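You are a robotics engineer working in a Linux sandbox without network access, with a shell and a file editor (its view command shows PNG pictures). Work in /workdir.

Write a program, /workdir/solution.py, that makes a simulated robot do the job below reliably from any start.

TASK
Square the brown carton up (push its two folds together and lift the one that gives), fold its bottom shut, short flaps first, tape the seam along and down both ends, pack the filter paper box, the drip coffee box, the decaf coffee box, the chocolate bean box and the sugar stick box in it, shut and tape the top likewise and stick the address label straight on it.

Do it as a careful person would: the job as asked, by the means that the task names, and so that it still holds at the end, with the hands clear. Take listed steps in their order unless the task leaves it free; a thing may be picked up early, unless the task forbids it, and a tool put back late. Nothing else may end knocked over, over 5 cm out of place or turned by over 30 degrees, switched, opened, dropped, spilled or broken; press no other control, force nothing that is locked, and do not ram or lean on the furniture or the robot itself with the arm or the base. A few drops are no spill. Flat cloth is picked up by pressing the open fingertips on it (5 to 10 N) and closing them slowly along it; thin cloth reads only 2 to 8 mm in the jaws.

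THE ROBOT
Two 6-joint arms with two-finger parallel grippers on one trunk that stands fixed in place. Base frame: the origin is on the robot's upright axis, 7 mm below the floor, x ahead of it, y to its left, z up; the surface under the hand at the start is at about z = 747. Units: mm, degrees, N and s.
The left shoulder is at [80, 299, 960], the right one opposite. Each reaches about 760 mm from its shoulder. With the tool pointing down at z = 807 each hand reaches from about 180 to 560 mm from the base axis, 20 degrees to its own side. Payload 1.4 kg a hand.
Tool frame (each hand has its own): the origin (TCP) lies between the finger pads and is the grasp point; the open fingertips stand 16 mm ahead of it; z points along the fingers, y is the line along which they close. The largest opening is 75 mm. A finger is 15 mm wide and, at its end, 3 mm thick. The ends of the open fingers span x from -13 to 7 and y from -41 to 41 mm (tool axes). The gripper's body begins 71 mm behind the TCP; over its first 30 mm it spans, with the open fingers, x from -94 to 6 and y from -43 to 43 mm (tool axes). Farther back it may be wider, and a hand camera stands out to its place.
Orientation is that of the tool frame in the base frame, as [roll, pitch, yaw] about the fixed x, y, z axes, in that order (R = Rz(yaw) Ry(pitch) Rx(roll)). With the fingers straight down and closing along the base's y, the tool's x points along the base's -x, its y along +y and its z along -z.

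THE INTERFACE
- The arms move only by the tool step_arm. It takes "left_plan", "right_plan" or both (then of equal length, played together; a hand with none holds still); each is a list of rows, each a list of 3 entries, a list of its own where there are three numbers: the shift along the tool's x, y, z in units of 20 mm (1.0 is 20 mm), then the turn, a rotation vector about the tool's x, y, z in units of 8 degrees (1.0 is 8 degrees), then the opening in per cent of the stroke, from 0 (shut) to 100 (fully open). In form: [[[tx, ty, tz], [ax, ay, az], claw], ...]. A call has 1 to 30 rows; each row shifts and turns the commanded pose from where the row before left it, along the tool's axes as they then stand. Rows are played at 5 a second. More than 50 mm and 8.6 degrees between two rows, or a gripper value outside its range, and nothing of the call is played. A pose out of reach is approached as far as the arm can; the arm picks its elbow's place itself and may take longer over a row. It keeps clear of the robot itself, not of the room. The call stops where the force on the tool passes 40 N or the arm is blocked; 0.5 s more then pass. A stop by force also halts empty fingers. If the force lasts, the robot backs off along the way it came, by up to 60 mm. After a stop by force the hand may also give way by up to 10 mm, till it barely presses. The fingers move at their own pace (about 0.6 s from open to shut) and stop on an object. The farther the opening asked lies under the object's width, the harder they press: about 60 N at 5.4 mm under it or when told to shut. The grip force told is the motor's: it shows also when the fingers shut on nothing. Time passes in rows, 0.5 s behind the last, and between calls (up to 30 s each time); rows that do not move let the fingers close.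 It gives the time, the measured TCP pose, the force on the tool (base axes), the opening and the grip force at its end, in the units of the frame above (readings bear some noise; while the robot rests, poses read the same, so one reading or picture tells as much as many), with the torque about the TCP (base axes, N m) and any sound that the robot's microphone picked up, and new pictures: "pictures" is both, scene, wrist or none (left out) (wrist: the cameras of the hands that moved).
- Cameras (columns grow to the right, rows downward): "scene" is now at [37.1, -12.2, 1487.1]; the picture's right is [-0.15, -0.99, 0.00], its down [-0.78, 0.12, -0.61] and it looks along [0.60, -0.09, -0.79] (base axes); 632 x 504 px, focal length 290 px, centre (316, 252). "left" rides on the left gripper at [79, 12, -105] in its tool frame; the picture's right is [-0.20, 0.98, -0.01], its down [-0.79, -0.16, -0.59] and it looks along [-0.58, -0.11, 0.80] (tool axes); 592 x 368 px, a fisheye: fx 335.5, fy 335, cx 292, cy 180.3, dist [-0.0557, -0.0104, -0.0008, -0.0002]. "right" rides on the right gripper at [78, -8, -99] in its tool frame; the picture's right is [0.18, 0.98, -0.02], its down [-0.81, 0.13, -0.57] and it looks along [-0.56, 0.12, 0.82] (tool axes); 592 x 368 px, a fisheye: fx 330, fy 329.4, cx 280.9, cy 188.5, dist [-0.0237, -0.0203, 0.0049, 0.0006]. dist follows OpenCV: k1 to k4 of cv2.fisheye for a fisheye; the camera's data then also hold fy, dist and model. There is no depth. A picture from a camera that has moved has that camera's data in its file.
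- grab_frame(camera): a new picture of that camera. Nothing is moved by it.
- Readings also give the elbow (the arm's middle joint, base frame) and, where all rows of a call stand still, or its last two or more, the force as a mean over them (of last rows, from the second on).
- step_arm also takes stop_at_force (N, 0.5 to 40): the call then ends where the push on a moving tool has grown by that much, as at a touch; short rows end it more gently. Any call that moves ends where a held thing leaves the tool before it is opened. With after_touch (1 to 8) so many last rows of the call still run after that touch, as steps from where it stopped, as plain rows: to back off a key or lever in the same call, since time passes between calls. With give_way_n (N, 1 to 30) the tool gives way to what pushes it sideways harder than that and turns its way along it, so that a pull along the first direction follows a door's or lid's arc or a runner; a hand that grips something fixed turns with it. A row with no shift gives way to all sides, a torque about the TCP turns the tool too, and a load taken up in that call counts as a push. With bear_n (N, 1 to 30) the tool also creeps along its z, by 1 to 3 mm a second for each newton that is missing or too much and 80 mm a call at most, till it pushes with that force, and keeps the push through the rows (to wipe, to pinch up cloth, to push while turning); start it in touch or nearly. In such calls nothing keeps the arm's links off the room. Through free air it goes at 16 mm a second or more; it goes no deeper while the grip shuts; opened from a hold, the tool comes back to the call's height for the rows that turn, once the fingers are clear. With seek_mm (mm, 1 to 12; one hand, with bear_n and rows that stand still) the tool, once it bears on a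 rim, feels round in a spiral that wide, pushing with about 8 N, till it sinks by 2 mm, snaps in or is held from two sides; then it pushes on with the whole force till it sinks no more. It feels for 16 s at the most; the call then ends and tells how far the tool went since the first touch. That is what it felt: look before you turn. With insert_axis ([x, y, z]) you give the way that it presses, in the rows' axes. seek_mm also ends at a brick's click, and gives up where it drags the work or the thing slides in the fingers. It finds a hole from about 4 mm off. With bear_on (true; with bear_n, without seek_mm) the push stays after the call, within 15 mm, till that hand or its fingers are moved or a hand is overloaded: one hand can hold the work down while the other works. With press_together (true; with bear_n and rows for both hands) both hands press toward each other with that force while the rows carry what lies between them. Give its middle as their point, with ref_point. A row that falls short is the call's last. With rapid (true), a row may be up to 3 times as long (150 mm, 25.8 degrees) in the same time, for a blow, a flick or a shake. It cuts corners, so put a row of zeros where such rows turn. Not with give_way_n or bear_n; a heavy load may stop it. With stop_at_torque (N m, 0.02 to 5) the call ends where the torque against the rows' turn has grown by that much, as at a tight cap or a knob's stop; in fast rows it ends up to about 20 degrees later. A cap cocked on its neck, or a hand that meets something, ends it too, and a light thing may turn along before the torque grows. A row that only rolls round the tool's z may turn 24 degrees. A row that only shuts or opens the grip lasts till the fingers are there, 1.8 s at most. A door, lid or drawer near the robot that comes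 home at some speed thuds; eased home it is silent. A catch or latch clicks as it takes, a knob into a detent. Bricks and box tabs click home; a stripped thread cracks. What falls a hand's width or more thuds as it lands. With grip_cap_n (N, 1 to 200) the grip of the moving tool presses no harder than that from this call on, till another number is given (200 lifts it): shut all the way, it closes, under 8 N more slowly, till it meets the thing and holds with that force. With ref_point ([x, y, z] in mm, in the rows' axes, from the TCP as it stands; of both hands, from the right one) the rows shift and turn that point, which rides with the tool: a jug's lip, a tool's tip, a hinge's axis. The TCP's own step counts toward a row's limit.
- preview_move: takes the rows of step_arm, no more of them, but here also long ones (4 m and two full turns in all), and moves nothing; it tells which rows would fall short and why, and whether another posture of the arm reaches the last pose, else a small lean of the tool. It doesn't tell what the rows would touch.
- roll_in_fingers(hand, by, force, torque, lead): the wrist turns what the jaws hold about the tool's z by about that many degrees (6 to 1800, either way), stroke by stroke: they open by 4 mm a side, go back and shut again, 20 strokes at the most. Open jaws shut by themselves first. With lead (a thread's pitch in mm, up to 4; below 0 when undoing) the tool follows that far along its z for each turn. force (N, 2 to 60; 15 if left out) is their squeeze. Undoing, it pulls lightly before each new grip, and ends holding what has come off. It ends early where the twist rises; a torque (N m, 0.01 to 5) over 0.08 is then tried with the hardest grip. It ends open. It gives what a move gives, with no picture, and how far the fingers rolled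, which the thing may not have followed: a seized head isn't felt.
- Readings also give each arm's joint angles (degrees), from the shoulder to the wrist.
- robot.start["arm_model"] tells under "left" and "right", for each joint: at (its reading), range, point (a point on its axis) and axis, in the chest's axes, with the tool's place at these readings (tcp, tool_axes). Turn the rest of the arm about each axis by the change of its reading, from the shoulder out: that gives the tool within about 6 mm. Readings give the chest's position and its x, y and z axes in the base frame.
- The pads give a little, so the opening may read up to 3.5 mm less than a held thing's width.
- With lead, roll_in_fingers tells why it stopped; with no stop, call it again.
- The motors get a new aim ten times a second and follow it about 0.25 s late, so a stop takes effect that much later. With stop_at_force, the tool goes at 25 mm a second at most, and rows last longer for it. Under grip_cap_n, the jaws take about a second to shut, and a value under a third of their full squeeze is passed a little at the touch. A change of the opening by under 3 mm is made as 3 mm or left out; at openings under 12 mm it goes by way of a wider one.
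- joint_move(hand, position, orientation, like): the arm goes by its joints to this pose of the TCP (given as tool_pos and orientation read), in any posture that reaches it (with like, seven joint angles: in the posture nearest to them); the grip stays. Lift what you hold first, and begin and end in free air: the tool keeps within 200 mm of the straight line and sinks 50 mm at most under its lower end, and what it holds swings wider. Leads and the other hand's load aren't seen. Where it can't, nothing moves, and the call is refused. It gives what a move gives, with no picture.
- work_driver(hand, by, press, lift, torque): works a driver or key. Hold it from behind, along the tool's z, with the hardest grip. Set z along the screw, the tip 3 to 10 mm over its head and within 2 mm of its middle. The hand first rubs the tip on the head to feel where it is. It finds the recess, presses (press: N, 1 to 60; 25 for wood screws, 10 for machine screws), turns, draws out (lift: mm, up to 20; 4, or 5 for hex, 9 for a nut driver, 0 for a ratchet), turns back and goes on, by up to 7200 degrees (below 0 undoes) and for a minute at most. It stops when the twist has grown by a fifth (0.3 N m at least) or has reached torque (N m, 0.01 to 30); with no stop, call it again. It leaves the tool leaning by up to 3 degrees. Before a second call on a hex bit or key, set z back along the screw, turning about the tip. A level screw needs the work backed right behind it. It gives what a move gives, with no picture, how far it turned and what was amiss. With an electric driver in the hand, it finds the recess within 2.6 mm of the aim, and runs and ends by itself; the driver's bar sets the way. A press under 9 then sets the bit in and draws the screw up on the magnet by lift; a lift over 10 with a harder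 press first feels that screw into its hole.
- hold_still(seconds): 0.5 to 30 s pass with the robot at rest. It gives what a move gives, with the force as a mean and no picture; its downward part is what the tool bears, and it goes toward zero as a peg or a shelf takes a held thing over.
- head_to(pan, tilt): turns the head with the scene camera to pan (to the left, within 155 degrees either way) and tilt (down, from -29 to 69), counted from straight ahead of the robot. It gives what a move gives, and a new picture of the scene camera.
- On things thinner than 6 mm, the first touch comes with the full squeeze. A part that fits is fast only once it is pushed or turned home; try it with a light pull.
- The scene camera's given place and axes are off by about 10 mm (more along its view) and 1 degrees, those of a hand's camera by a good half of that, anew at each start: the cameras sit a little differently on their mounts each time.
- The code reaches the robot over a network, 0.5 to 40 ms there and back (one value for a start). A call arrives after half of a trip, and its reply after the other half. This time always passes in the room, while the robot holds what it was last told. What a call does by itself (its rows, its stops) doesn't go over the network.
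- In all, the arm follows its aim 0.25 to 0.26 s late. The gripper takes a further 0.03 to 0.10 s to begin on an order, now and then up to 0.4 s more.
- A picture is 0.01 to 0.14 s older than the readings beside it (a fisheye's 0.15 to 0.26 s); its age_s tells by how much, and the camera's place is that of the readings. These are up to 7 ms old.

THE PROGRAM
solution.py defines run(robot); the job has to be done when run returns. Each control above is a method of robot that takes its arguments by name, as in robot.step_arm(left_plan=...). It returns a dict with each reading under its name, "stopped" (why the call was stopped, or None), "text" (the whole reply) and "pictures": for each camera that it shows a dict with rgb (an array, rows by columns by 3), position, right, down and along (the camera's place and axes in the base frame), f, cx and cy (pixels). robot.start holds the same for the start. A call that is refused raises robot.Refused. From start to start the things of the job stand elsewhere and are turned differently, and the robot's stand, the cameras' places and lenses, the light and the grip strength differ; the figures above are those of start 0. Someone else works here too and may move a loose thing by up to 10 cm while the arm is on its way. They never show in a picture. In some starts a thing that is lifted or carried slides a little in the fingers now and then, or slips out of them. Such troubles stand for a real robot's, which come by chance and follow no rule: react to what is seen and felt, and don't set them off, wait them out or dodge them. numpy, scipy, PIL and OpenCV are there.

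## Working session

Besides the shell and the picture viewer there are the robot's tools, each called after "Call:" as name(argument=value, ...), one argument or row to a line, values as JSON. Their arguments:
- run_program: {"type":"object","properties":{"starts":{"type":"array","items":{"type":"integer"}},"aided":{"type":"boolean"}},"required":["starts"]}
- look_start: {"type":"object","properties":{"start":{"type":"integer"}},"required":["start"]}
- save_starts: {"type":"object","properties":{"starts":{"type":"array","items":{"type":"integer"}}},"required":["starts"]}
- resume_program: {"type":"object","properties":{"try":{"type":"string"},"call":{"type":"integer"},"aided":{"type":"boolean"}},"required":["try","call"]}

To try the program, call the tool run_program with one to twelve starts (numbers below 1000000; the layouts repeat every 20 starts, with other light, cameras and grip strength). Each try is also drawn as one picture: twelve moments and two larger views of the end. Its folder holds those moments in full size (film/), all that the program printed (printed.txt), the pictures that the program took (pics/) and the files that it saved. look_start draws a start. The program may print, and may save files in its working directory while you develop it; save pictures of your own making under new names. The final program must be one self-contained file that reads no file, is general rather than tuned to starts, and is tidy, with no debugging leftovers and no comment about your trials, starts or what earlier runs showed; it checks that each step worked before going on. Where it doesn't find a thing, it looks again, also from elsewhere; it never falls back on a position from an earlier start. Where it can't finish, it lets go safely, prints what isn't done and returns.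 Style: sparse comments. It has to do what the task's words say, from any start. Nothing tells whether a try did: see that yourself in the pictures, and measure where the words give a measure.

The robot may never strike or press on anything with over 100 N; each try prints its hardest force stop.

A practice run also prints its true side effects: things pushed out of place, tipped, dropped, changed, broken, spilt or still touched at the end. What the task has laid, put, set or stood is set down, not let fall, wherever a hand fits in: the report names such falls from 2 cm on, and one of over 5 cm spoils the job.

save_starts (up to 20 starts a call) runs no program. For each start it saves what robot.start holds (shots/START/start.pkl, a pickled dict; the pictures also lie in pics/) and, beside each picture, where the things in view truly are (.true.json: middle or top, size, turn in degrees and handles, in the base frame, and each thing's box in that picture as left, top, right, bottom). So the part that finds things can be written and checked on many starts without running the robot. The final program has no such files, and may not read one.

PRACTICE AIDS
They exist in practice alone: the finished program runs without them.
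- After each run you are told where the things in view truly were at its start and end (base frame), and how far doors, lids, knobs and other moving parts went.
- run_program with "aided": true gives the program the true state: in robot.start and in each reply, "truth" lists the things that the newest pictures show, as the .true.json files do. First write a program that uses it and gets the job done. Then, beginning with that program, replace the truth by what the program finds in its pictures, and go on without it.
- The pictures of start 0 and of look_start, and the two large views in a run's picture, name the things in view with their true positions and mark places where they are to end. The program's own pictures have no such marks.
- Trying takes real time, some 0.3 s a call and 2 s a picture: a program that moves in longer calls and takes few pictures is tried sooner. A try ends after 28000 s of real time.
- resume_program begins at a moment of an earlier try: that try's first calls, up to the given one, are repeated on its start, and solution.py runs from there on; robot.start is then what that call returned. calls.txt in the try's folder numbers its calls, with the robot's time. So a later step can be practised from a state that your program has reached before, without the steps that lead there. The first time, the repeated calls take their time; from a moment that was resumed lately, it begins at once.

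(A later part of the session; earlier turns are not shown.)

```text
truly, at the end (base frame, mm): brown carton middle [564.0, 100.0, 798.0], turned -93.0 degrees; slate coaster middle [421.0, 711.0, 750.0], turned -52.0 degrees; label feeder middle [570.0, -477.0, 783.0], turned -102.0 degrees; roast sample tin middle [396.0, -780.0, 777.0], turned -92.0 degrees; red tape gun middle [494.0, -290.0, 775.0], turned 3.0 degrees; brown carton left wall middle [492.0, 216.0, 798.0], turned to 91.0 degrees (shut 90.0, open 0.0); brown carton left top flap middle [490.0, 178.0, 845.0], turned to 90.0 degrees (shut 90.0, open 0.0)
truly, parts that move: brown carton front bottom flap turns from 90 (shut) to 0 (open) degrees: 0 at the start, -5.4 to 90.6 on the way, 90 at the end; brown carton back bottom flap turns from 90 (shut) to 0 (open) degrees: 0 at the start, -2.1 to 90.7 on the way, 90 at the end; brown carton left bottom flap turns from 90 (shut) to 0 (open) degrees: 0 at the start, 0 to 164.4 on the way, 89.9 at the end; brown carton back wall turns from 90 (shut) to 0 (open) degrees: 178 at the start, 45 to 178 on the way, 89 at the end; brown carton left wall turns from 90 (shut) to 0 (open) degrees: 2 at the start, 2 to 135 on the way, 91 at the end; brown carton front top flap turns from 90 (shut) to 0 (open) degrees: 0 at the start, -0.2 to 90.3 on the way, 90.2 at the end; brown carton left top flap turns from 90 (shut) to 0 (open) degrees: 0 at the start, 0 to 111.8 on the way, 90 at the end; brown carton back top flap turns from 90 (shut) to 0 (open) degrees: 0 at the start, -0.2 to 90.3 on the way, 90.3 at the end

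start 133: the program ran to its end; ended at 1557 s after 896 calls; force stops 0; side effects: none; picture: runs/091_start133/film.png
truly, at the start (base frame, mm): brown carton middle [428.0, 175.0, 738.0], turned -72.0 degrees; filter paper box middle [425.0, 499.0, 750.0], turned -152.0 degrees; brown carton inside top [385.0, 161.0, 815.0], turned -72.0 degrees; drip coffee box middle [292.0, 434.0, 756.0], turned -10.0 degrees; decaf coffee box middle [433.0, 380.0, 756.0], turned 36.0 degrees; chocolate bean box middle [568.0, 323.0, 753.0], turned 143.0 degrees; sugar stick box middle [235.0, 265.0, 751.0], turned 68.0 degrees; address label middle [380.0, -372.0, 811.0], turned -72.0 degrees; brown carton back bottom flap middle [390.0, 5.0, 747.0], turned to 0.0 degrees (shut 90.0, open 0.0); brown carton front bottom flap middle [343.0, 148.0, 738.0], turned to 0.0 degrees (shut 90.0, open 0.0); brown carton left bottom flap middle [336.0, 182.0, 745.0], turned to 0.0 degrees (shut 90.0, open 0.0); brown carton back wall middle [474.0, 33.0, 747.0], turned to 178.0 degrees (shut 90.0, open 0.0); brown carton left wall middle [417.0, 208.0, 745.0], turned to 2.0 degrees (shut 90.0, open 0.0); brown carton left top flap middle [498.0, 235.0, 745.0], turned to 0.0 degrees (shut 90.0, open 0.0); brown carton back top flap middle [559.0, 60.0, 747.0], turned to 0.0 degrees (shut 90.0, open 0.0); red tape gun middle [466.0, -186.0, 765.0], turned 15.0 degrees
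truly, at the end (base frame, mm): brown carton middle [564.0, 100.0, 789.0], turned -91.0 degrees; address label middle [459.0, 98.0, 841.0], turned -1.0 degrees; label feeder middle [412.0, -362.0, 774.0], turned -72.0 degrees; roast sample tin middle [416.0, -670.0, 767.0], turned -86.0 degrees; roast sample tin middle [421.0, -745.0, 767.0], turned -86.0 degrees; brown carton left wall middle [490.0, 216.0, 789.0], turned to 91.1 degrees (shut 90.0, open 0.0); brown carton left top flap middle [488.0, 178.0, 836.0], turned to 89.9 degrees (shut 90.0, open 0.0); slate coaster middle [364.0, 815.0, 740.0], turned -13.0 degrees
truly, parts that move: brown carton back bottom flap turns from 90 (shut) to 0 (open) degrees: 0 at the start, -1.5 to 90.7 on the way, 90 at the end; brown carton front bottom flap turns from 90 (shut) to 0 (open) degrees: 0 at the start, -0.9 to 90.6 on the way, 90 at the end; brown carton left bottom flap turns from 90 (shut) to 0 (open) degrees: 0 at the start, 0 to 162 on the way, 89.7 at the end; brown carton back wall turns from 90 (shut) to 0 (open) degrees: 178 at the start, 45 to 178 on the way, 88.9 at the end; brown carton left wall turns from 90 (shut) to 0 (open) degrees: 2 at the start, 2 to 135 on the way, 91.1 at the end; brown carton left top flap turns from 90 (shut) to 0 (open) degrees: 0 at the start, 0 to 111 on the way, 89.9 at the end; brown carton back top flap turns from 90 (shut) to 0 (open) degrees: 0 at the start, 0 to 90.3 on the way, 90.2 at the end; brown carton front top flap turns from 90 (shut) to 0 (open) degrees: 0 at the start, -0.6 to 90.3 on the way, 90.2 at the end
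Trouble: stopped in row 5 (left hand): the held thing left the tool; the commanded pose is now the measured one.
```

```bash
cd /workdir; cp -r src old/src_091; W=220 ./lg 091 707 5 6 | tail -60; python3 evt.py 091 | tail -30
```

```text
STEP 5 tape the bottom call 246 t 457 18:40 cpu 67
carton@247 1 [459 117] 7 off [-3 6] 1 shear 0 [90 55] err [1 -3] -1
moved t=474 l[475 232 913] e[-3 -2 0] F[-1 3 0] o0 r[472 -24 912] e[2 -1 1] F[1 -5 -1] o0 C[403 106 874] y-93 t90 bbf=52 fbf=52 lbf=96 rbf=100 
carton@264 1 [481 99] -3 off [3 -6] 3 shear 0 [90 55] err [1 0] 1
 gun [560 -296 778] -24 [0 0 1] right 15 0
 gun hover [-1 -1 0]
 !call 273 stopped in row 6 (right hand): the held thing left the tool; the commanded pose is now the
TROUBLE stopped in row 6 (right hand): the held thing left the tool tape_seam:2791 take_gun:1990 pick_gun:1943 go:383
carton@280 1 [481 99] -3 off [0 0] 0 shear 0 [90 55] err [1 1] 1
 gun [551 -308 780] -30 [0 0 1] right 15 0
 gun hover [0 1 0]
carton@301 1 [481 99] -3 off [0 0] 0 shear 0 [90 55] err [1 1] 1
 gun [562 -299 778] -24 [0 0 1] right 15 0
 gun hover [-1 -1 0]
 held [6 -2.6 -1.3 -2.2 -0.1 -2.6] 0.94
 held [-1.5 -0.7 1 -1.7 1.5 -2.9] 0.99
steady 42 85-2 [6 -39.2 -38.4 40.2 39.7 15.7]
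held t=606 l[494 265 1092] e[-2 -5 0] F[-1 1 -5] o22 r[480 46 933] e[-3 -1 -7] F[0 0 20] o48 C[403 107 874] y-94 t90 bbf=90 bw=88 fbf=91 lbf=96 rbf=100 
 !call 362 stopped in row 5 (left hand): the held thing left the tool; the commanded pose is now the heard: snap
TROUBLE stopped in row 5 (left hand): the held thing left the tool tape_seam:2794 run_tape:2191 lead:2063 move:380
 tight 9 rest:854 back_off:845 go:383
TROUBLE the left arm finds no free way free_hands:2819 rest:852 travel:840 route:773
 tight -31 rest:854 back_off:845 go:383
 !call 368 left hand out of reach, : row 1 (row 1: the arm would meet the other arm; short by 5.0 mm and 0.0 degrees)
TROUBLE the left arm finds no free way free_hands:2819 rest:852 travel:840 route:773
 tight -41 rest:854 back_off:845 go:383
 !call 370 left hand out of reach, : row 1 (row 1: the arm would meet the other arm; short by 26.0 mm and 1.0 degrees)
TROUBLE an arm fell short of its goal free_hands:2819 rest:854 back_off:845 go:383
 tight -32 rest:854 back_off:845 go:383
 !call 372 left hand out of reach, : row 1 (row 1: the arm would meet the other arm; short by 8.0 mm and 1.0 degrees)
TROUBLE the left arm finds no free way free_hands:2819 rest:852 travel:840 route:773
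GAVE UP
first wall [(1, 22), (2, 1)]
lid [(1, 23)]
last wall [(1, 20), (2, 2)]
first wall: yaw err+held rx : rips
-2-3:2 -1-3:2 -1-3:2 -1-3:2 -1-3:2 -1-3:2 -1-2:3 -1-2:2 -1-2:2 -1-3:2 +0-3:3 +0-2:2 +0-2:3 +0-2:1 +1-3:3 +1-3:3 +1-2:3 +1-3:3 +1-3:3 +1-3:3 +1-2:3 +2-3:3 +2-2:3
last wall: skew-yaw err : rips
-8(-6):4 -7(-6):2 -6(-4):4 -5(-4):3 -5(-2):0 -5(-4):3 -4(-4):3 -4(-2):3 -3(-2):3 -2(-2):0 -2(-2):3 -2(-2):3 -1(0):3 -1(0):3 -1(0):3 -1(-2):3 -1(-2):3 +0(-2):3 +1(0):2 +1(0):3 +1(0):3 +1(0):3
```

```bash
cd /workdir && cat src/tape.py
```

```text
GUN_GRIPS = {"right": pose((-47, -18, 0), ry(-15) @ DOWN), "left": pose((-74, -18, 0), ry(-7))}
STEADY = 14.0
MEETING = pose((335, -12, 1190), rz(1) @ ry(14) @ rx(81))


def hold_gun(cell, hand, grip, name="gun"):
    cell.gun_grip = grip
    cell.hold(hand, name, moved(inv(grip), GUN_BALLS), GUN_WEIGHT, apply(inv(grip), GUN_MIDDLE))


def grip_gun(cell, hand, grip):
    cell.settle(hand)
    cell.grip(hand, 0, grip_cap_n=200)
    cell.dry_width = 22 + 7 * abs(grip[2, 1])
    if abs(cell.opening(hand) - 22 - 7 * abs(grip[2, 1])) > 5:
        note('opening', cell.opening(hand))
        cell.grip(hand, np.clip(cell.opening(hand) + 15, 50, STROKE))
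        cell.back_off(hand)
        raise Trouble("the %s hand missed the tape gun's handle" % hand)


def drawn_back(T, by):
    return raised(T, by) if T[2, 2] < -0.8 else T @ pose((0, 0, -by))


def about_handle(angle):
    return pose((0, -18, 0), rx(angle)) @ pose((0, 18, 0))


def gun_ease(cell, hand, G, grip, cant=0):
    """A hand that leans to the side by cant tips the gun so far as it shuts on the handle."""
    balls, solids, T = hand_balls(45), cell.solids("gun", "table"), G @ about_handle(cant) @ grip
    plate = Solids([Block(G @ pose((0, -5, -28)), (96, 58, 3))]).room(moved(T, np.vstack([hand_balls(55), hand_balls(22)])))
    near = min(plate - 3, Solids(cell.blocks["table"]).room(moved(T, balls)), Solids(gun_blocks(G)[1:]).room(moved(T, balls)) + 7)
    return min(15, ease(hand, T, balls, solids), ease(hand, drawn_back(T, 70), balls, solids), 10 + 3 * near) - abs(cant) / 5


def pick_gun(cell, hand, G, grip, cant, name="gun"):
    cell.travel(hand, drawn_back(G @ about_handle(cant) @ grip, 70), 45 + 10 * abs(grip[2, 1]), dwell=1)
    view = cell.look(hand)
    found = find_handle_in(cell, view, G) if cell.gun_out else find_gun_in(cell, view, G)
    there = alike(G, found, 35 if cell.gun_out else 12)
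    confirm(cell, "tape gun", G, there)
    note('  gun hover', found is not None and (inv(G) @ found)[:3, 3].round())
    T = cell.taken_at = within_reach(hand, [A @ about_handle(cant) @ grip for A in (found if there else G, G)])
    cell.move({hand: [within_reach(hand, [drawn_back(T, 45), cell.aim(hand)]), T]}, speed=60)
    grip_gun(cell, hand, grip)
    hold_gun(cell, hand, grip, name)
    cell.gun_out = True
    del cell.blocks["gun"]
    cell.go(hand, best_of([raised(T, z) for z in (100, 70, 40)], lambda A: solve_arm(hand, A)[1], 1), speed=60)


def shift_gun(cell, G):
    """Takes a fallen gun by the upper side of its handle, and lays it flat where a hand can take it in its usual way."""
    upper, others, plans = max((rx(a) for a in range(0, 360, 90)), key=lambda R: G[2, :3] @ R[:, 2]), cell.solids("gun", "table"), []
    outline = np.vstack([b.balls(70) for b in gun_blocks(np.eye(4))])
    low, high = (-110, -65, -1, -32, -35, 260, -450, -200), (-52, 65, 1, 32, 35, 640, 500, 200)

    def grip(v):
        return pose((v[0], -18, 0), upper @ ry(v[1]) @ rz(180 * (v[2] > 0)) @ DOWN)

    def laid(v, flat):
        L = spot(cell, *v[5:]) @ flat @ about_handle(v[4])
        return raised(L, cell.table - moved(L, outline)[:, 2].min())

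    for hand, (taker, flat) in itertools.product(HANDS, zip(("right", "left"), GUN_RESTS)):
        def taking(v):
            return gun_ease(cell, hand, G, grip(v), v[3]) + (v[0] + 52) / 8

        def score(v):
            L, later = laid(v, flat), gun_ease(cell, taker, spot(cell, *v[5:]) @ flat, GUN_GRIPS[taker])
            room = min(others.room(moved(L, outline)) - 20, cell.inland(L[:3, 3]) - 70, 10 - abs(v[4]) / 8)
            return min(room, taking(v), *(gun_ease(cell, hand, raised(L, z), grip(v)) for z in (0, 50))) + (later + taking(v)) / 20

        value, first = search(taking, low[:4], high[:4], 14, 100)
        if value > -5 and upper[:, 2] @ flat[2, :3] > -0.5:
            cant = 20 * np.cross(upper[:, 2], flat[2, :3])[0]
            places = itertools.product((340, 420, 500, 580), range(-350, 400, 100), range(-180, 180, 30))
            value, v = search(score, low, high, 11, 100, [(*first, cant, *place) for place in places])
            note('  gun plan', hand, taker, round(value), v.round())
            plans.append((value, hand, laid(v, flat), v))
    value, hand, L, v = max(plans, key=lambda plan: plan[0], default=[-99] * 4)
    if value < -12:
        raise Trouble("the tape gun lies where no hand can take it")
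    pick_gun(cell, hand, G, grip(v), v[3], "fallen gun")
    set_gun_down(cell, hand, L, 50, 62)


def take_gun(cell):
    """Gets the gun into one of the hands, in that hand's usual way."""
    for _ in range(4):
        cell.rest()
        G = see_gun(cell)
        value, hand, cant = max((gun_ease(cell, h, G, GUN_GRIPS[h], a), h, a) for h in HANDS for a in (0, -10, 10, -20, 20))
        note('  gun', G[:3, 3].round(), round(heading(G)), G[2, :3].round(1), hand, round(value), cant)
        if value > -8:
            return pick_gun(cell, hand, G, GUN_GRIPS[hand], cant)
        shift_gun(cell, G)
    raise Trouble("the tape gun does not come to lie well")


def pass_gun(cell, giver, taker):
    cell.travel(giver, MEETING @ cell.gun_grip, speed=120)
    cell.settle(giver)
    cell.travel(taker, MEETING @ GUN_GRIPS[taker] @ pose((0, 0, -75)), 45)
    G = see_held_gun(cell, giver)
    apart = side(taker) * (inv(G) @ cell.at(giver) - GUN_GRIPS[taker])[0, 3]
    grip = pose((side(taker) * min(0, apart - 23), 0, 0)) @ GUN_GRIPS[taker]
    cell.go(taker, G @ grip @ pose((0, 0, -45)), speed=100)
    cell.go(taker, G @ grip, speed=40)
    grip_gun(cell, taker, grip)
    cell.hold(giver)
    hold_gun(cell, taker, grip)
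    cell.move({h: cell.aim(h) for h in HANDS}, dwell=1)
    cell.grip(giver, 45)
    cell.go(giver, pose(-70 * side(giver) * G[:3, 2]) @ cell.aim(giver), speed=60)
    hold_gun(cell, taker, inv(see_held_gun(cell, taker)) @ cell.at(taker))
    cell.rest(giver)


def set_gun_down(cell, hand, G, height, width):
    T = G @ cell.gun_grip
    cell.travel(hand, raised(T, height), speed=120)
    cell.go(hand, raised(T, 12), speed=60)
    cell.settle(hand)
    cell.move({hand: [T, Goal(T, push=-5 * UP, at=cell.arms[hand].load[1])]}, speed=30, dwell=2)
    cell.hold(hand)
    cell.go(hand, T)
    cell.grip(hand, width)
    cell.blocks["gun"] = gun_blocks(G)
    cell.go(hand, drawn_back(T, 70), speed=80)


def return_gun(cell):
    homes = [cell.gun_home @ pose((x, 0, 0)) for x in (0, 10, 20, 30)]
    set_gun_down(cell, "right", best_of(homes, lambda G: ease("right", G @ cell.gun_grip, PALM, Solids(TRUNK)), 12), 90, 45)
    cell.gun_out = False


class Roller:
    """Leads the tape gun's roller over the carton; s runs along the seam from its middle, z up from the lid."""

    def __init__(self, cell, grip):
        self.cell, self.grip, self.seam = cell, grip, cell.carton.rim @ pose((0, 0, 0), rz(-90))
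        self.nose = apply(inv(grip), ROLLER)
        self.drag, self.found, self.twist = np.zeros((3, 3))
        self.lag = self.aside = self.skew = 0.0

    def point(self, s, z, lean):
        """The wrist sags under the gun without reading so, which draws a low roller toward the robot."""
        return vec(s, self.aside + 7 * math.cos(math.radians(lean)), z)

    def tool(self, s, z, lean):
        R = rotv(self.twist) @ rz(np.interp(lean, (40, 60), (0, self.skew))) @ ry(lean) @ axes((0, 1, 0), x=-UP)
        return self.seam @ pose(self.point(s, z, lean), R) @ pose(-ROLLER) @ self.grip

    def goal(self, s, z, lean, push):
        return Goal(self.tool(s, z, lean), push=self.seam[:3, :3] @ push, at=self.nose)

    def lead(self, s, z, lean, press=(0, 0, 0), within=4):
        """Presses as asked, wherever the board proves to be; the other ways it adds pull till the roller is there."""
        free, T = np.equal(press, 0), self.tool(s, z, lean)
        self.drag[self.drag * press < 0], self.found[free] = 0, 0
        J = jacobian("left", solve_arm("left", T)[0])
        J = self.seam[:3, :3].T @ (J[:3] + np.cross(J[3:].T, T[:3, :3] @ self.nose / 1000).T)
        give, ways = np.linalg.eigh((1000 * J / np.degrees(STIFFNESS) @ J.T)[np.ix_(free, free)])
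        for _ in range(6):
            aim = self.point(s, z, lean) + self.found
            self.drag[~free], self.drag[free] = np.clip(self.drag[~free], -2, 2), ways @ np.clip(self.drag[free] @ ways, -4, 4)
            self.cell.move({"left": self.goal(aim[0], aim[2], lean, press + self.drag)}, speed=40, dwell=1)
            error = aim - apply(inv(self.seam) @ self.cell.at("left"), self.nose)
            note('>', round(s), round(z), *-error.round().astype(int), 'd', *self.drag.round(1), 'f', round(self.found.sum()), 'p', round(np.sum(press), 1), 'r', self.cell.heard.count('rip'))
            self.found[~free] -= error[~free]
            if np.abs(self.found).max() > 24:
                break
            if np.abs(error[free]).max() >= within:
                self.drag[free] += ways @ np.clip(0.8 * error[free] @ ways / (give + 1.5), -1.2, 1.2)
            elif np.abs(error[~free]).sum() < 3:
                return
        if np.abs(error).max() > within + 8 or np.abs(self.found).max() > 24:
            raise Trouble("the tape gun's roller has lost its way on the carton")

    def lay(self, stops, press, back=3, first=0, last=3):
        """Rolls along these stops till the tape is heard to run, with no snap on the stretches from first to last.

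        Half way down a wall the strip from the carton's other end may begin, and a snap there is no fault."""
        heard, stops, press = self.cell.heard, np.array(stops, float), vec(*press)
        way = unit(stops[1, :2] - stops[0, :2])
        for share, aside, twist in ((1, 0, 0), (1.2, 6, -2.5), (1.4, -12, 2.5), (1.5, 6, -2.5)):
            if aside:
                self.aside, self.twist = self.aside + aside, twist * vec(way[0], 0, way[1])
                stops[0, :2] -= back * way
                self.lead(*(stops[0, :2] - 6 * unit(press)[::2]), stops[0, 2], within=7)
            marks = [len(heard)]
            for stop in stops:
                self.lead(*stop, share * press, 6 if abs(stop[0]) > 80 else 10)
                marks.append(len(heard))
            if heard[marks[0]:].count("rip") >= 2 and "snap" not in heard[marks[first]:marks[last]]:
                self.twist = np.zeros(3)
                return
            first = max(first, 1)
        raise Trouble("the tape does not take on the carton")


def steadying_hold(cell, roller):
    """The gun's lean and skew at the last wall, and where the right fingertips can bear on the lid across the left arm."""
    end, balls, options = LONG / 2 + ROLLER_RADIUS, np.vstack([hand_balls(22), moved(inv(roller.grip), GUN_BALLS)]), []

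    def stance(lean, skew):
        roller.skew = skew
        goals = [roller.goal(end + ds, z, lean, (f, 0, 0)) for ds, z, f in ((-21, 14, 0), (5, 14, 0), (0, -14, -5), (3, -52, -5))]
        return min(ease("left", g.T, balls, cell.solids("carton", "gun")) for g in goals), skew, goals

    for lean in range(60, 86, 5):
        value, skew, goals = best_of((stance(lean, skew) for skew in (0, -2, -4, -6)), lambda found: found[0], 15)
        if value > 8:
            real = [arm_balls("left", solve_arm("left", g.T)[0], balls[24:], whole=True) for g in goals]
            told = [cell.told_balls("left", g) for g in goals]
            options.append(((lean, skew), 3 * value, Solids([], np.vstack(real)), Solids([], np.vstack(told))))
    if not options:
        raise Trouble("the left arm cannot tape the carton where it stands")
    rim, fist = cell.carton.rim, hand_balls(0)
    lid = Solids([Block(raised(rim, -50), (WIDE, LONG, 100))])

    def plan(v):
        return options[min(int(v[0]), len(options) - 1)], rim @ tip((v[1], v[2], 0), slant(*v[3:]))

    def score(v):
        (_, value, real, told), T = plan(v)
        q, margin = solve_arm("right", T)
        if margin < 0:
            return margin - 100
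        return min(value, 10 * margin, 10 * lid.room(moved(T, fist[16:])),
                   real.room(arm_balls("right", q, fist, whole=True)) + 15,
                   *(told.room(cell.told_balls("right", Goal(T, push=-f * UP))) for f in (0, STEADY)))

    seeds = [(i + 0.5, -28, -28, 45, tilt, 15) for i in range(len(options)) for tilt in (25, 32, 40)]
    value, v = search(score, (0, -60, -80, -40, 0, -180), (len(options), 60, 90, 140, 70, 180), 50, 1200, seeds)
    note('steady', round(value), '%d%d' % plan(v)[0][0], v)
    if value < 28:
        raise Trouble("the arms cannot tape the carton where it stands")
    return (*plan(v)[0][0], plan(v)[1])


def hold_lid(cell, y, z, width, force=0):
    return Goal(cell.carton.rim @ tip((1 + force / 2.5, y, z), rz(-11) @ ry(-2) @ axes(rx(50) @ -UP, x=(0, -1, 0))), width, -force * UP)


def start_tape(cell, roller):
    """Lays the tape up the first wall and onto the lid, while the right hand holds the flaps shut."""
    end, top = LONG / 2 + ROLLER_RADIUS, ROLLER_RADIUS
    cell.travel("left", roller.tool(-end - 35, -52, 5), speed=120)
    cell.travel("right", hold_lid(cell, -40, 70, 70).T, 70)
    confirm_carton(cell)
    cell.move({"right": [hold_lid(cell, -40, *a) for a in ((40, 70), (25, 62, 8), (15, 55, 11), (3, 48, 18))]},
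              speed=30, dwell=3)
    show(cell, 'held')
    shut = gap(cell.at("right"), cell.aim("right"))[0] < 24
    cell.carton.flaps[cell.carton.turns // 2] = (90, 90) if shut else (60, 25)
    set_carton(cell, cell.carton)
    try:
        if not shut:
            raise Trouble("the long flaps do not go down under the hand")
        for attempt in range(3):
            if attempt:
                roller.lead(-70, top + 12, 16, within=14)
                roller.lead(-end - 10, top + 10, 10, within=8)
            roller.lead(-end - 8, -52, 5)
            roller.lay([(-end, z, 5) for z in (-52, -33, -12)], (4.5, 0, 0), first=2)
            roller.lag = 0.6 * roller.found[0]
            cell.heard.clear()
            roller.lead(-end - 2, -5, 8, within=10)
            roller.lead(-end - 1, top + 8, 12, within=6)
            roller.lead(roller.lag - 88, top + 8, 16, within=14)
            roller.lay([(s, top, 16) for s in (roller.lag - 98, -72, -50)], -7.5 * UP)
            if cell.heard[0] != "snap":
                break
    except Trouble:
        z = apply(inv(roller.seam) @ cell.aim("left"), roller.nose)[2]
        cell.move({"left": [cell.aim("left"), roller.tool(-end - 30, z + 20, 10), roller.tool(-end - 100, z + 60, 10)]}, speed=60)
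        raise
    finally:
        cell.move({"right": [hold_lid(cell, y, z, 48) for y, z in ((-40, 3), (-50, 15), (-110, 45))]}, speed=50)
    cell.rest("right")


def run_tape(cell):
    roller, end, top = Roller(cell, cell.gun_grip), LONG / 2 + ROLLER_RADIUS, ROLLER_RADIUS
    lean, roller.skew, steady = steadying_hold(cell, roller)
    start_tape(cell, roller)
    roller.lay([(s, top, angle) for s, angle in ((-45, 20), (-15, 26), (20, 32))], -7.5 * UP, 15)
    roller.lay([(s, top, 36) for s in (35, 70, 101 + roller.lag)], -7.5 * UP, 15)
    roller.lead(97, top + 8, 40, within=10)
    roller.lead(102, top + 8, lean, within=8)
    cell.travel("right", raised(steady, 20), 0, speed=120)
    cell.move({"right": [steady, Goal(steady, push=-STEADY * UP)]}, speed=30, dwell=2)
    roller.lead(end + 7, top + 4, lean, within=6)
    roller.lead(end + 7, -11 - roller.lag / 2, lean, within=4)
    roller.lay([(end, z, lean) for z in (-12 - roller.lag / 2, -35, -56)], (-4.5, 0, 0), 0, last=2)
    note(len(cell.heard)); show(cell, 'wall')
    roller.lead(end + 6, -48, lean, within=8)
    cell.move({"right": [steady, raised(steady, 20)]}, speed=50)
    cell.rest("right")
    cell.move({"left": [roller.tool(end + 30, -40, 45), roller.tool(end + 60, -35, 10), roller.tool(end + 110, 0, 10)]},
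              speed=60)


def seam_is_taped(cell):
    """Tape is much deeper in colour than the board beside it."""
    rim, view = see_carton(cell).rim, cell.look()
    lines = apply(rim, np.array([[(x, y, 0) for y in range(-96, 97, 6)] for x in (0, -50, 50)]))
    depth = view.sample(lines, np.abs(chroma(view)[0] - view.white[0]))
    return np.mean(depth[0] > 1.7 * np.median(depth[1:])) > 0.95
```

```bash
cd /workdir && cat src/plan.py; T=1 W=200 ./lg 091 707 5 6 | tail -32 | head -20
```

```text
NOTHING = np.zeros((0, 4))


class Block:
    def __init__(self, T, size):
        self.T, self.size = T, np.asarray(size, float)

    def corners(self):
        return apply(self.T, (np.indices((2, 2, 2)).reshape(3, 8).T - 0.5) * self.size)

    def balls(self, step=35):
        grid = np.meshgrid(*[np.linspace(-s / 2, s / 2, 2 + int(s / step)) for s in self.size])
        return np.c_[apply(self.T, np.reshape(grid, (3, -1)).T), np.zeros(grid[0].size)]


class Solids:
    """Blocks and balls to keep clear of."""

    def __init__(self, blocks, balls=NOTHING):
        self.blocks, self.balls = list(blocks), balls
        self.axes = np.hstack([np.zeros((3, 0))] + [b.T[:3, :3] for b in blocks])
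        self.middle = np.ravel([b.T[:3, 3] @ b.T[:3, :3] for b in blocks])
        self.half = np.ravel([b.size / 2 for b in blocks])

    def gaps(self, balls):
        near = np.full(len(balls), 1e3)
        if self.blocks:
            d = (np.abs(balls[:, :3] @ self.axes - self.middle) - self.half).reshape(len(balls), -1, 3)
            near = (np.sqrt((np.maximum(d, 0) ** 2).sum(2)) + np.minimum(d.max(2), 0)).min(1)
        if len(self.balls):
            near = np.minimum(near, (cdist(balls[:, :3], self.balls[:, :3]) - self.balls[:, 3]).min(1))
        return near - balls[:, 3]

    def room(self, balls):
        return self.gaps(balls).min()


FINGER = np.array([[5, -14, 2], [-2, -14, 2], [5, -5, 2.5], [-9, -5, 2.5], [4, 5, 3], [-19, 5, 3], [3, 20, 4],
                   [-14, 20, 4], [-32, 20, 4], [0, 38, 7], [-25, 38, 7], [-50, 40, 7], [-6, 58, 13], [-30, 58, 13],
                   [-58, 58, 13], [-85, 61, 12]], float)
PALM = np.array([[x, y, -79, 11] for x in (-4, -44, -84) for y in (-33, 0, 33)]
                + [[-44, 0, -z, 31] for z in (105, 135, 166)]
                + [[-83, 0, -100, 14], [15, 0, -122, 9], [50, 0, -122, 9], [87, 0, -114, 24]], float)
EYE, PLATE = vec(40, 0, 1485), Block(pose((-60, 0, 880)), (420, 820, 24))
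TRUNK = [Block(PLATE.T, PLATE.size + (38, 28, 36)), Block(pose((-20, 0, 1200)), (80, 80, 700)), Block(pose((-60, 0, 700)), (446, 820, 360))]


def moved(T, balls):
    return np.column_stack([apply(T, balls[:, :3]), balls[:, 3]])


def hand_balls(width):
    """Balls that fill a hand, from the fingertips back."""
    x, h, r = np.repeat(FINGER, 2, axis=0).T
    return np.vstack([np.c_[x, np.resize([1, -1], len(x)) * (width / 2 + r), -h, r], PALM])


def arm_balls(hand, q, tool_balls, whole=False):
    shoulder, elbow, wrist, knuckle, T = chain(hand, q)
    plane = rz(-side(hand) * q[0])
    motor = knuckle + 0.15 * (wrist - knuckle) - np.outer((52, 76), plane @ ry(q[1] + q[2] + q[3])[:, 0])
    fore = wrist + np.outer((0, 0.2, 0.4, 0.6, 0.8), elbow - 60 * plane @ ry(q[1] + q[2])[:, 0] - wrist)
    upper = elbow + np.outer((0, 0.25, 0.5, 0.72, 0.94, 1.15), shoulder - elbow)
    links = np.column_stack([np.vstack([motor, fore, upper]), (34, 34, 38, 35, 35, 44, 48, 50, 44, 44, 46, 46, 46)])
    return np.vstack([moved(T, tool_balls), links if whole else links[:-3]])


def ease(hand, T, tool_balls, solids):
    """How far (mm) a pose is from the joints' limits, from the solids and from the arm's own root."""
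    q, margin = solve_arm(hand, T)
    if margin < 0:
        return margin - 100
    balls = arm_balls(hand, q, tool_balls, whole=True)
    return min(3 * margin, solids.room(balls[:-3]), Solids([], balls[-6:]).room(balls[:len(tool_balls)]))


def search(score, low, high, enough=np.inf, samples=300, seeds=()):
    """The best score within the bounds, and where: random samples, then hill climbing from the best."""
    dice = np.random.default_rng(0)
    low, high = np.array(low, float), np.array(high, float)
    starts = [np.array(s, float) for s in seeds] + list(dice.uniform(low, high, (samples, len(low))))
    found = []
    for best, v in sorted(((score(v), v) for v in starts), key=lambda o: -o[0])[:4]:
        for step in 0.15 * np.geomspace(1, 0.05, 40 * len(low)):
            if best >= enough:
                return best, v
            u = np.clip(v + dice.normal(0, step * (high - low)) * (dice.random(len(low)) < 0.6), low, high)
            value = score(u)
            if value > best:
                best, v = value, u
        found.append((best, v))
    return max(found, key=lambda o: o[0])


def best_of(options, score, enough):
    """The first option that scores enough, else the best one."""
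    tried = []
    for option in options:
        tried.append((score(option), option))
        if tried[-1][0] >= enough:
            break
    return max(tried, key=lambda o: o[0])[1]


def within_reach(hand, poses):
    """The first pose, moved toward the second as far as the arm needs."""
    return best_of([blend(*poses, s) for s in np.linspace(0, 1, 5)], lambda T: solve_arm(hand, T)[1], -1)


def route(hand, a, b, tool_balls, solids, margin=25):
    """Joint-space way from a to b that keeps clear; near its ends it may be as tight as they are."""
    ends = [(chain(hand, q)[-1], solids.room(arm_balls(hand, q, tool_balls)) - 2) for q in (a, b)]
    weights = vec(1.3, 1.3, 1, 0.8, 0.7, 0.6)

    def free(p, q):
        n = 2 + int(np.abs((q - p) * weights).max() / 2.5)
        for s in sorted(np.linspace(0, 1, n), key=lambda s: abs(s - 0.5)):
            T = chain(hand, p + s * (q - p))[-1]
            need = min([margin] + [c + 0.15 * np.dot(gap(T, E), (1, 2)) for E, c in ends])
            balls = arm_balls(hand, p + s * (q - p), tool_balls, whole=True)
            if solids.room(balls[:-3]) < need or Solids([], balls[-6:]).room(balls[:len(tool_balls)]) < 0:
                return False
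        return True

    if free(a, b):
        return [b]
    for lift, share in itertools.product((5, 30, 60, 100), (0.5, 0.3, 0.7, 0.1, 0.9)):
        T, places = chain(hand, a + share * (b - a))[-1], np.array([E[:3, 3] for E, _ in ends])
        q, slack = solve_arm(hand, pose((*(1 - share, share) @ places[:, :2], places[:, 2].max() + lift), T[:3, :3]))
        if slack > 3 and free(a, q) and free(q, b):
            return [q, b]
    dice = np.random.default_rng(0)
    low, high = np.maximum(LIMITS[:, 0], (-70, -45, 30, -80, 0, -118)) + 4, LIMITS[:, 1] - 4
    trees = [[[a]], [[b]]]
    for attempt in range(900):
        near, far = trees[attempt % 2], trees[1 - attempt % 2]
        stem = near[dice.integers(len(near)) if attempt > 20 else 0]
        q = stem[-1] + dice.choice((0.3, 1, 1)) * (dice.uniform(0, 0.5) * (far[0][0] - stem[-1])
                                                   + dice.normal((0, -6, -4, 0, 0, 0), 12))
        if dice.random() < 0.35:
            q = solve_arm(hand, raised(chain(hand, stem[-1])[-1] @ nudge(dice.normal(0, 6, 6)), dice.uniform(10, 150)))[0]
        q = np.clip(q, low, high)
        if not free(stem[-1], q):
            continue
        near.append(stem + [q])
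        for twig in sorted(far, key=lambda t: np.linalg.norm((t[-1] - q) * weights))[:2]:
            if free(q, twig[-1]):
                way = (near[-1] + twig[::-1])[::-1 if attempt % 2 else 1]
                short, i = [], 0
                while i < len(way) - 1:
                    i = next(j for j in range(len(way) - 1, i, -1) if j == i + 1 or free(way[i], way[j]))
                    short.append(way[i])
                return short
    if margin > 5:
        return route(hand, a, b, tool_balls, solids, margin / 2.3)
    raise Trouble("the %s arm finds no free way" % hand)


def tip(p, R):
    """The tool pose that has the fingertips at p."""
    return pose(p, R) @ pose((0, 0, -16))


def raised(T, z):
    return pose((0, 0, z)) @ T


def slant(bearing, tilt, spin):
    """Tool axes: fingers down, the camera turned by spin from the robot's side, then tipped toward a bearing."""
    return rz(bearing) @ ry(-tilt) @ rz(spin - bearing) @ DOWN


def heading(T):
    return math.degrees(math.atan2(T[1, 0], T[0, 0]))


class Cell(Rig):
    """The robot among the things that it knows of."""

    def __init__(self, robot):
        super().__init__(robot)
        self.table, self.edges = None, None
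        self.blocks = {"trunk": TRUNK}
        self.held = {h: NOTHING for h in HANDS}
        self.holding = {h: None for h in HANDS}
        self.flat = self.carton = self.card_light = self.gun_home = self.label = None
        self.gun_grip = self.label_grip = self.taken_at = self.doubted = self.lost_over_carton = None
        self.packed, self.creased, self.taped = [], [False, False], [False, False]
        self.retrying = self.loosened = self.label_laid = self.gun_out = False

    def solids(self, *skip, beside=None):
        blocks = [b for name, group in self.blocks.items() if name not in skip for b in group]
        if beside is None:
            return Solids(blocks)
        h = other(beside)
        balls = arm_balls(h, solve_arm(h, self.at(h))[0], self.tool_balls(h), whole=True)
        told = moved(FOOTING[beside], self.told_balls(h, Goal(self.aim(h), push=self.arms[h].push[:3])))
        return Solids(blocks, np.vstack([balls + (0, 0, 0, 8), told + (0, 0, 0, 15)]))

    def told_balls(self, hand, goal):
        """Where the robot's own guard against collisions takes the arm to be."""
        return moved(inv(FOOTING[hand]), arm_balls(hand, self.arms[hand].strained(goal), PALM, whole=True))

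    def apart(self, stage, balls=PALM):
        """The room between the two arms at these goals."""
        left, right = (arm_balls(h, solve_arm(h, stage[h].T)[0], balls, whole=True) for h in HANDS)
        told = [self.told_balls(h, stage[h]) for h in HANDS]
        return min(1.5 * Solids([], left).room(right), Solids([], told[0]).room(told[1]) - 25)

    def inland(self, points):
        """How far these points lie inside the table's edges."""
        return -(points[..., :2] @ self.edges[:, :2].T + self.edges[:, 2]).max(-1)

    def tool_balls(self, hand, width=0):
        return np.vstack([hand_balls(max(self.opening(hand), width)), self.held[hand]])

    def hold(self, hand, name=None, balls=NOTHING, weight=0.0, middle=(0, 0, 0)):
        self.holding[hand], self.held[hand], self.arms[hand].load = name, balls, (weight, np.array(middle, float))

    def travel(self, hand, T, width=None, speed=200, **kw):
        self.arms[hand].motor_angles(T)
        way = route(hand, solve_arm(hand, self.aim(hand))[0], solve_arm(hand, T)[0], self.tool_balls(hand, width or 0),
                    self.solids(beside=hand))
        return self.move({hand: [Goal(chain(hand, q)[-1], width) for q in way]}, joints=True, speed=speed, **kw)

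    def back_off(self, hand):
        self.go(hand, within_reach(hand, [self.aim(hand) @ pose((0, 0, -60)), self.aim(hand)]), speed=60)

    def rest(self, *hands):
        for h in hands or HANDS:
            T = chain(h, vec(*PARK))[-1]
            if not self.holding[h] and gap(T, self.aim(h))[0] > 15:
                try:
                    self.travel(h, T)
                except Trouble:
                    self.back_off(h)
                    raise
                self.resync(h)
> -126 -12 0 -2 -2 d 0.0 0.0 0.0 f 7 p 4.5 r 3
> -128 -5 -2 2 2 d 0.0 0.0 0.0 f 0 p 0 r 0
> -126 20 2 1 4 d 0.0 0.0 0.0 f 0 p 0 r 0
> -84 20 3 1 0 d 0.0 0.0 0.0 f 0 p 0 r 0
> -94 12 6 -6 -2 d 0.0 0.0 0.0 f 0 p -7.5 r 1
> -94 12 3 -3 0 d -0.5 0.8 0.0 f -2 p -7.5 r 1
> -72 12 -13 -1 0 d -0.5 0.8 0.0 f -2 p -7.5 r 1
> -72 12 -9 0 0 d 0.3 0.7 0.0 f -2 p -7.5 r 2
> -50 12 -6 1 0 d 0.3 0.7 0.0 f -2 p -7.5 r 3
> -45 12 -1 2 0 d 0.3 0.7 0.0 f -2 p -7.5 r 4
> -15 12 1 1 -1 d 0.3 0.7 0.0 f -2 p -7.5 r 5
> 20 12 2 1 -1 d 0.3 0.7 0.0 f -3 p -7.5 r 6
> 35 12 1 2 -1 d 0.3 0.7 0.0 f -4 p -7.5 r 7
> 70 12 -2 1 0 d 0.3 0.7 0.0 f -5 p -7.5 r 8
> 105 12 -3 0 0 d 0.3 0.7 0.0 f -5 p -7.5 r 9
> 97 20 3 1 8 d 0.3 0.7 -0.0 f 0 p 0 r 9
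> 102 20 5 3 3 d 0.3 0.7 -0.0 f 0 p 0 r 9
> 132 16 5 4 3 d 0.3 0.7 -0.0 f 0 p 0 r 9
 !call 362 stopped in row 5 (left hand): the held thing left the tool; the commanded pose is now the heard: snap
TROUBLE stopped in row 5 (left hand): the held thing left the tool tape_seam:2794 run_tape:2191 lead:2063 move:380
```

```bash
cd /workdir && cat src/rig.py; ls runs/091_start707/film | tail -4; tail -14 runs/091_start707/calls.txt | cut -c1-260
```

```text
class Trouble(Exception):
    pass


def reading(reply, hand):
    R = Rotation.from_euler("xyz", reply[hand + "_orientation"], degrees=True).as_matrix()
    return FOOTING[hand] @ pose(reply[hand + "_tool_pos"], R)


def gap(A, B):
    return np.linalg.norm(B[:3, 3] - A[:3, 3]), np.linalg.norm(logr(A[:3, :3].T @ B[:3, :3]))


def nudge(a):
    return pose(a[:3], rotv(a[3:6]))


DOWN = axes((0, 0, -1), x=(-1, 0, 0))
STIFFNESS = np.radians([80.0, 80.0, 80.0, 10.0, 10.0, 10.0])
FRICTION = vec(0.33, 0.85, 0.6, 0.55, 0.55, 0.6)
SAG = vec(0, 0.1, 0.02, 0.35, 0.4, 0.3)
BACKLASH = vec(0.17, 0.04, 0, 0.04, 0.07, 0.05)
STROKE = 75.0


def droop(hand, q):
    weight = vec(0, 0, -10)
    lever = chain(hand, q)[-1][:3, :3] @ vec(-0.035, 0, -0.1)
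    return SAG * (jacobian(hand, q).T @ np.r_[weight, np.cross(lever, weight)])


class Arm:
    """One arm: its calibration, and what it was last told."""

    def __init__(self, hand, reply):
        self.hand = hand
        self.mount = inv(reading(reply, hand)) @ View(reply["pictures"][hand]).T
        self.sent = reading(reply, hand)
        self.q = solve_arm(hand, self.sent)[0]
        self.heading = np.zeros(6)
        self.trim = np.zeros(6)
        self.push = np.zeros(6)
        self.load = (0.0, np.zeros(3))
        self.width = min(STROKE, reply[hand + "_opening"])

    def true_pose(self, q):
        return chain(self.hand, q + ZERO[self.hand] + droop(self.hand, q) - BACKLASH * self.heading)[-1]

    @property
    def aim(self):
        return chain(self.hand, self.q + ZERO[self.hand] + droop(self.hand, self.q))[-1]

    def motor_angles(self, T):
        q, margin = solve_arm(self.hand, T)
        if margin < -3:
            raise Trouble("the %s hand cannot reach %s" % (self.hand, T[:3, 3].round()))
        return q - ZERO[self.hand] - droop(self.hand, q)

    def strain(self, q, T, push):
        lift = self.load[0] * UP
        return jacobian(self.hand, q).T @ (push + np.r_[lift, np.cross(T[:3, :3] @ self.load[1] / 1000, lift)]) / STIFFNESS

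    def strained(self, goal):
        q = solve_arm(self.hand, goal.T)[0]
        return q + self.strain(q, goal.T, goal.push) - ZERO[self.hand]

    def rows(self, T, width, push):
        """Rows toward true pose T, led so as to beat the joints' friction and to push as asked."""
        q = self.motor_angles(T)
        self.heading = np.clip(self.heading + 5 * (q - self.q), -1, 1)
        self.trim *= np.exp(-np.abs(q - self.q) / 3)
        self.q, self.width, self.push = q, width, push
        lead = (FRICTION + BACKLASH) * self.heading + self.trim + self.strain(q, T, push)
        q = np.clip(q + lead, LIMITS[:, 0] + 0.3, LIMITS[:, 1] - 0.3)
        q[2] = max(q[2], FORE_BEND + 8)
        return chain(self.hand, q)[-1]


class Rig:
    def __init__(self, robot):
        self.robot = robot
        self.last = robot.start
        self.arms = {h: Arm(h, robot.start) for h in HANDS}
        self.head, self.gaze = np.eye(4), None
        self.white = {}
        self.heard = []

    def call(self, name, **kw):
        reply = getattr(self.robot, name)(**kw)
        for line in reply["text"].splitlines():
            if line.startswith("heard: "):
                self.heard += line[7:].split(", ")
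        if "left_tool_pos" in reply:
            self.last = reply
        return reply

    def joints(self, hand):
        return solve_arm(hand, reading(self.last, hand))[0]

    def at(self, hand):
        return self.arms[hand].true_pose(self.joints(hand))

    def aim(self, hand):
        return self.arms[hand].aim

    def opening(self, hand):
        return self.last[hand + "_opening"]

    def play(self, paths, **kw):
        """paths: for each hand a list of (true pose, opening in mm, wrench), all of one length."""
        goals = {h: [(self.arms[h].rows(*step), step[1]) for step in path] for h, path in paths.items()}
        marks = {h: [(self.arms[h].sent, None)] for h in paths}
        for i in range(len(next(iter(paths.values())))):
            spans = [gap(marks[h][-1][0], goals[h][i][0]) for h in paths]
            n = max(1, math.ceil(max(max(d / 49, a / 8.4) for d, a in spans)))
            for h in paths:
                A, (B, width) = marks[h][-1][0], goals[h][i]
                marks[h] += [(blend(A, B, (k + 1) / n), width) for k in range(n)]
        total = len(next(iter(marks.values()))) - 1
        size = math.ceil(total / math.ceil(total / 30))
        for first in range(0, total, size):
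            plans = {}
            for h in paths:
                part = marks[h][first:first + size + 1]
                steps = [(inv(A) @ B, width) for (A, _), (B, width) in zip(part, part[1:])]
                plans[h + "_plan"] = [[(D[:3, 3] / 20).tolist(), (logr(D[:3, :3]) / 8).tolist(),
                                       float(np.clip(100 * width / STROKE, 0, 100))] for D, width in steps]
                self.arms[h].sent = part[-1][0]
            try:
                reply = self.call("step_arm", **plans, **kw)
            except self.robot.Refused as refusal:
                reply = {"stopped": str(refusal)}
            if reply["stopped"] or "out of reach" in reply["text"]:
                for h in HANDS if reply["stopped"] else paths:
                    self.arms[h].sent = reading(self.last, h)
                    self.resync(h)
                if reply["stopped"] or max(map(float, re.findall(r"short by ([\d.]+) mm", reply["text"])), default=99) > 10:
                    for h in paths:
                        self.arms[h].q, self.arms[h].trim, self.arms[h].push = self.joints(h), np.zeros(6), np.zeros(6)
                    raise Trouble(reply["stopped"] or "an arm fell short of its goal")

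    def resync(self, hand):
        """Makes the robot's commanded pose known again: it drifts over many rows, and a stop resets it for both arms."""
        now = reading(self.last, hand)
        try:
            self.call("joint_move", hand=hand, position=list(self.last[hand + "_tool_pos"]),
                      orientation=list(self.last[hand + "_orientation"]), like=list(self.last[hand + "_joint angles"]))
            self.arms[hand].sent = now
        except self.robot.Refused as refusal:
            print("The %s arm keeps its last aim: %s" % (hand, refusal))

    def leg(self, hand, A, B, speed, joints):
        d, a = gap(A, B)
        n = max(1, math.ceil(max(5 * d / speed, a / min(7.5, max(2.5, speed / 12)))))
        if not joints:
            return n, lambda s: blend(A, B, s)
        qa, qb = solve_arm(hand, A)[0], solve_arm(hand, B)[0]
        return math.ceil(1.1 * n), lambda s: chain(hand, qa + s * (qb - qa))[-1]

    def move(self, goals, speed=150, joints=False, dwell=0, **kw):
        """goals: for each hand a list of Goal; the hands pass their goals together."""
        goals = {h: [g if isinstance(g, Goal) else Goal(g) for g in (G if isinstance(G, list) else [G])]
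                 for h, G in goals.items()}
        now = {h: (self.aim(h), self.arms[h].width, self.arms[h].push) for h in goals}
        paths = {h: [] for h in goals}
        for i in range(max(map(len, goals.values()))):
            stage = {h: G[min(i, len(G) - 1)] for h, G in goals.items()}
            pace = min([g.speed for g in stage.values() if g.speed] or [speed])
            for h, g in stage.items():
                self.arms[h].motor_angles(g.T)
            legs = {h: self.leg(h, now[h][0], g.T, pace, joints) for h, g in stage.items()}
            n = max([k for k, _ in legs.values()]
                    + [math.ceil(np.linalg.norm((g.push - now[h][2])[:3]) / 4) for h, g in stage.items()])
            for h, g in stage.items():
                _, width, push = now[h]
                width = width if g.width is None else g.width
                paths[h] += [(legs[h][1](s), width, push + s * (g.push - push)) for s in np.arange(1, n + 1) / n]
                now[h] = (g.T, width, g.push)
        for h, path in paths.items():
            path += path[-1:] * dwell
            for T, _, _ in path:
                if solve_arm(h, T)[1] < -3:
                    raise Trouble("the %s hand cannot pass %s" % (h, T[:3, 3].round()))
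        return self.play(paths, **kw)

    def go(self, hand, T, width=None, push=None, **kw):
        return self.move({hand: Goal(T, width, push)}, **kw)

    def grip(self, hand, width, **kw):
        arm = self.arms[hand]
        return self.play({hand: [(arm.aim, width, arm.push)] * (8 if kw else 4)}, **kw)

    def settle(self, *hands, within=1.2, tries=3):
        for _ in range(tries):
            off = [h for h in hands if gap(self.at(h), self.aim(h))[0] > within]
            if not off:
                break
            for h in off:
                arm = self.arms[h]
                error = arm.q + BACKLASH * arm.heading - self.joints(h)
                far = np.abs(error) > 0.1
                flip = far & (np.sign(error) * arm.heading < 0.9)
                arm.trim = np.clip(np.where(flip, 0, arm.trim + 0.8 * error * far), -2, 2)
                arm.heading = np.where(far, np.sign(error), arm.heading)
            self.play({h: [(self.aim(h), self.arms[h].width, self.arms[h].push)] for h in off})

    def look(self, camera="scene", gaze=(0, 56)):
        if camera == "scene" and gaze != self.gaze:
            self.call("head_to", pan=gaze[0], tilt=gaze[1])
            self.gaze = gaze
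        view = View(self.call("grab_frame", camera=camera)["pictures"][camera])
        view.camera, view.white = camera, self.white.get(camera)
        if camera == "scene":
            view.given = view.T
            view.T = view.T @ self.head
        else:
            view.q, view.heading = self.joints(camera), self.arms[camera].heading.copy()
            view.T = self.at(camera) @ self.arms[camera].mount
        view.hands = {h: (solve_arm(h, self.at(h))[0], self.opening(h)) for h in HANDS}
        return view


class Goal:
    """A true tool pose, an opening, and a force (base axes) to exert at a point (tool axes)."""

    def __init__(self, T, width=None, push=None, speed=None, at=(0, 0, 14)):
        self.T, self.width, self.speed = T, width, speed
        self.push = np.zeros(6) if push is None else np.r_[push, np.cross(T[:3, :3] @ at / 1000, push)]
08_508s.png
09_571s.png
10_682s.png
11_715s.png
361 663.4 s step_arm
362 665.5 s step_arm
363 666.2 s joint_move
364 666.9 s joint_move
365 669.1 s step_arm
366 671.6 s step_arm
367 682.3 s step_arm
368 689.9 s step_arm
369 690.7 s joint_move
370 701.3 s step_arm
371 702.1 s joint_move
372 711.4 s step_arm
373 712.1 s joint_move
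374 714.9 s head_to
```

```bash
cd /workdir && python3 -c "
from PIL import Image
a=Image.open('runs/091_start707/film/10_682s.png');b=Image.open('runs/091_start707/film/11_715s.png');print(a.size)
w,h=a.size
im=Image.new('RGB',(2*w,h));im.paste(a,(0,0));im.paste(b,(w,0));im.thumbnail((1400,700));im.save('v/a.png')
"; ls runs/091_start707/ | head -30; ls runs/091_start707/pics | tail -4; ls runs/091_start707/film
```

```text
(640, 400)
calls.txt
ck_s0.pkl
ck_s1.pkl
ck_s2.pkl
ck_s3.pkl
ck_s4.pkl
ck_s5.pkl
ck_v103.pkl
ck_v104.pkl
ck_v105.pkl
ck_v106.pkl
ck_v107.pkl
ck_v108.pkl
ck_v109.pkl
ck_v112.pkl
ck_v135.pkl
ck_v138.pkl
ck_v141.pkl
ck_v156.pkl
ck_v159.pkl
ck_v162.pkl
ck_v174.pkl
ck_v177.pkl
ck_v189.pkl
ck_v190.pkl
ck_v193.pkl
ck_v207.pkl
ck_v211.pkl
ck_v247.pkl
ck_v250.pkl
355_scene.json
355_scene.png
398_scene.json
398_scene.png
00_0s.png
01_67s.png
02_182s.png
03_260s.png
04_378s.png
05_424s.png
06_430s.png
07_466s.png
08_508s.png
09_571s.png
10_682s.png
11_715s.png
```

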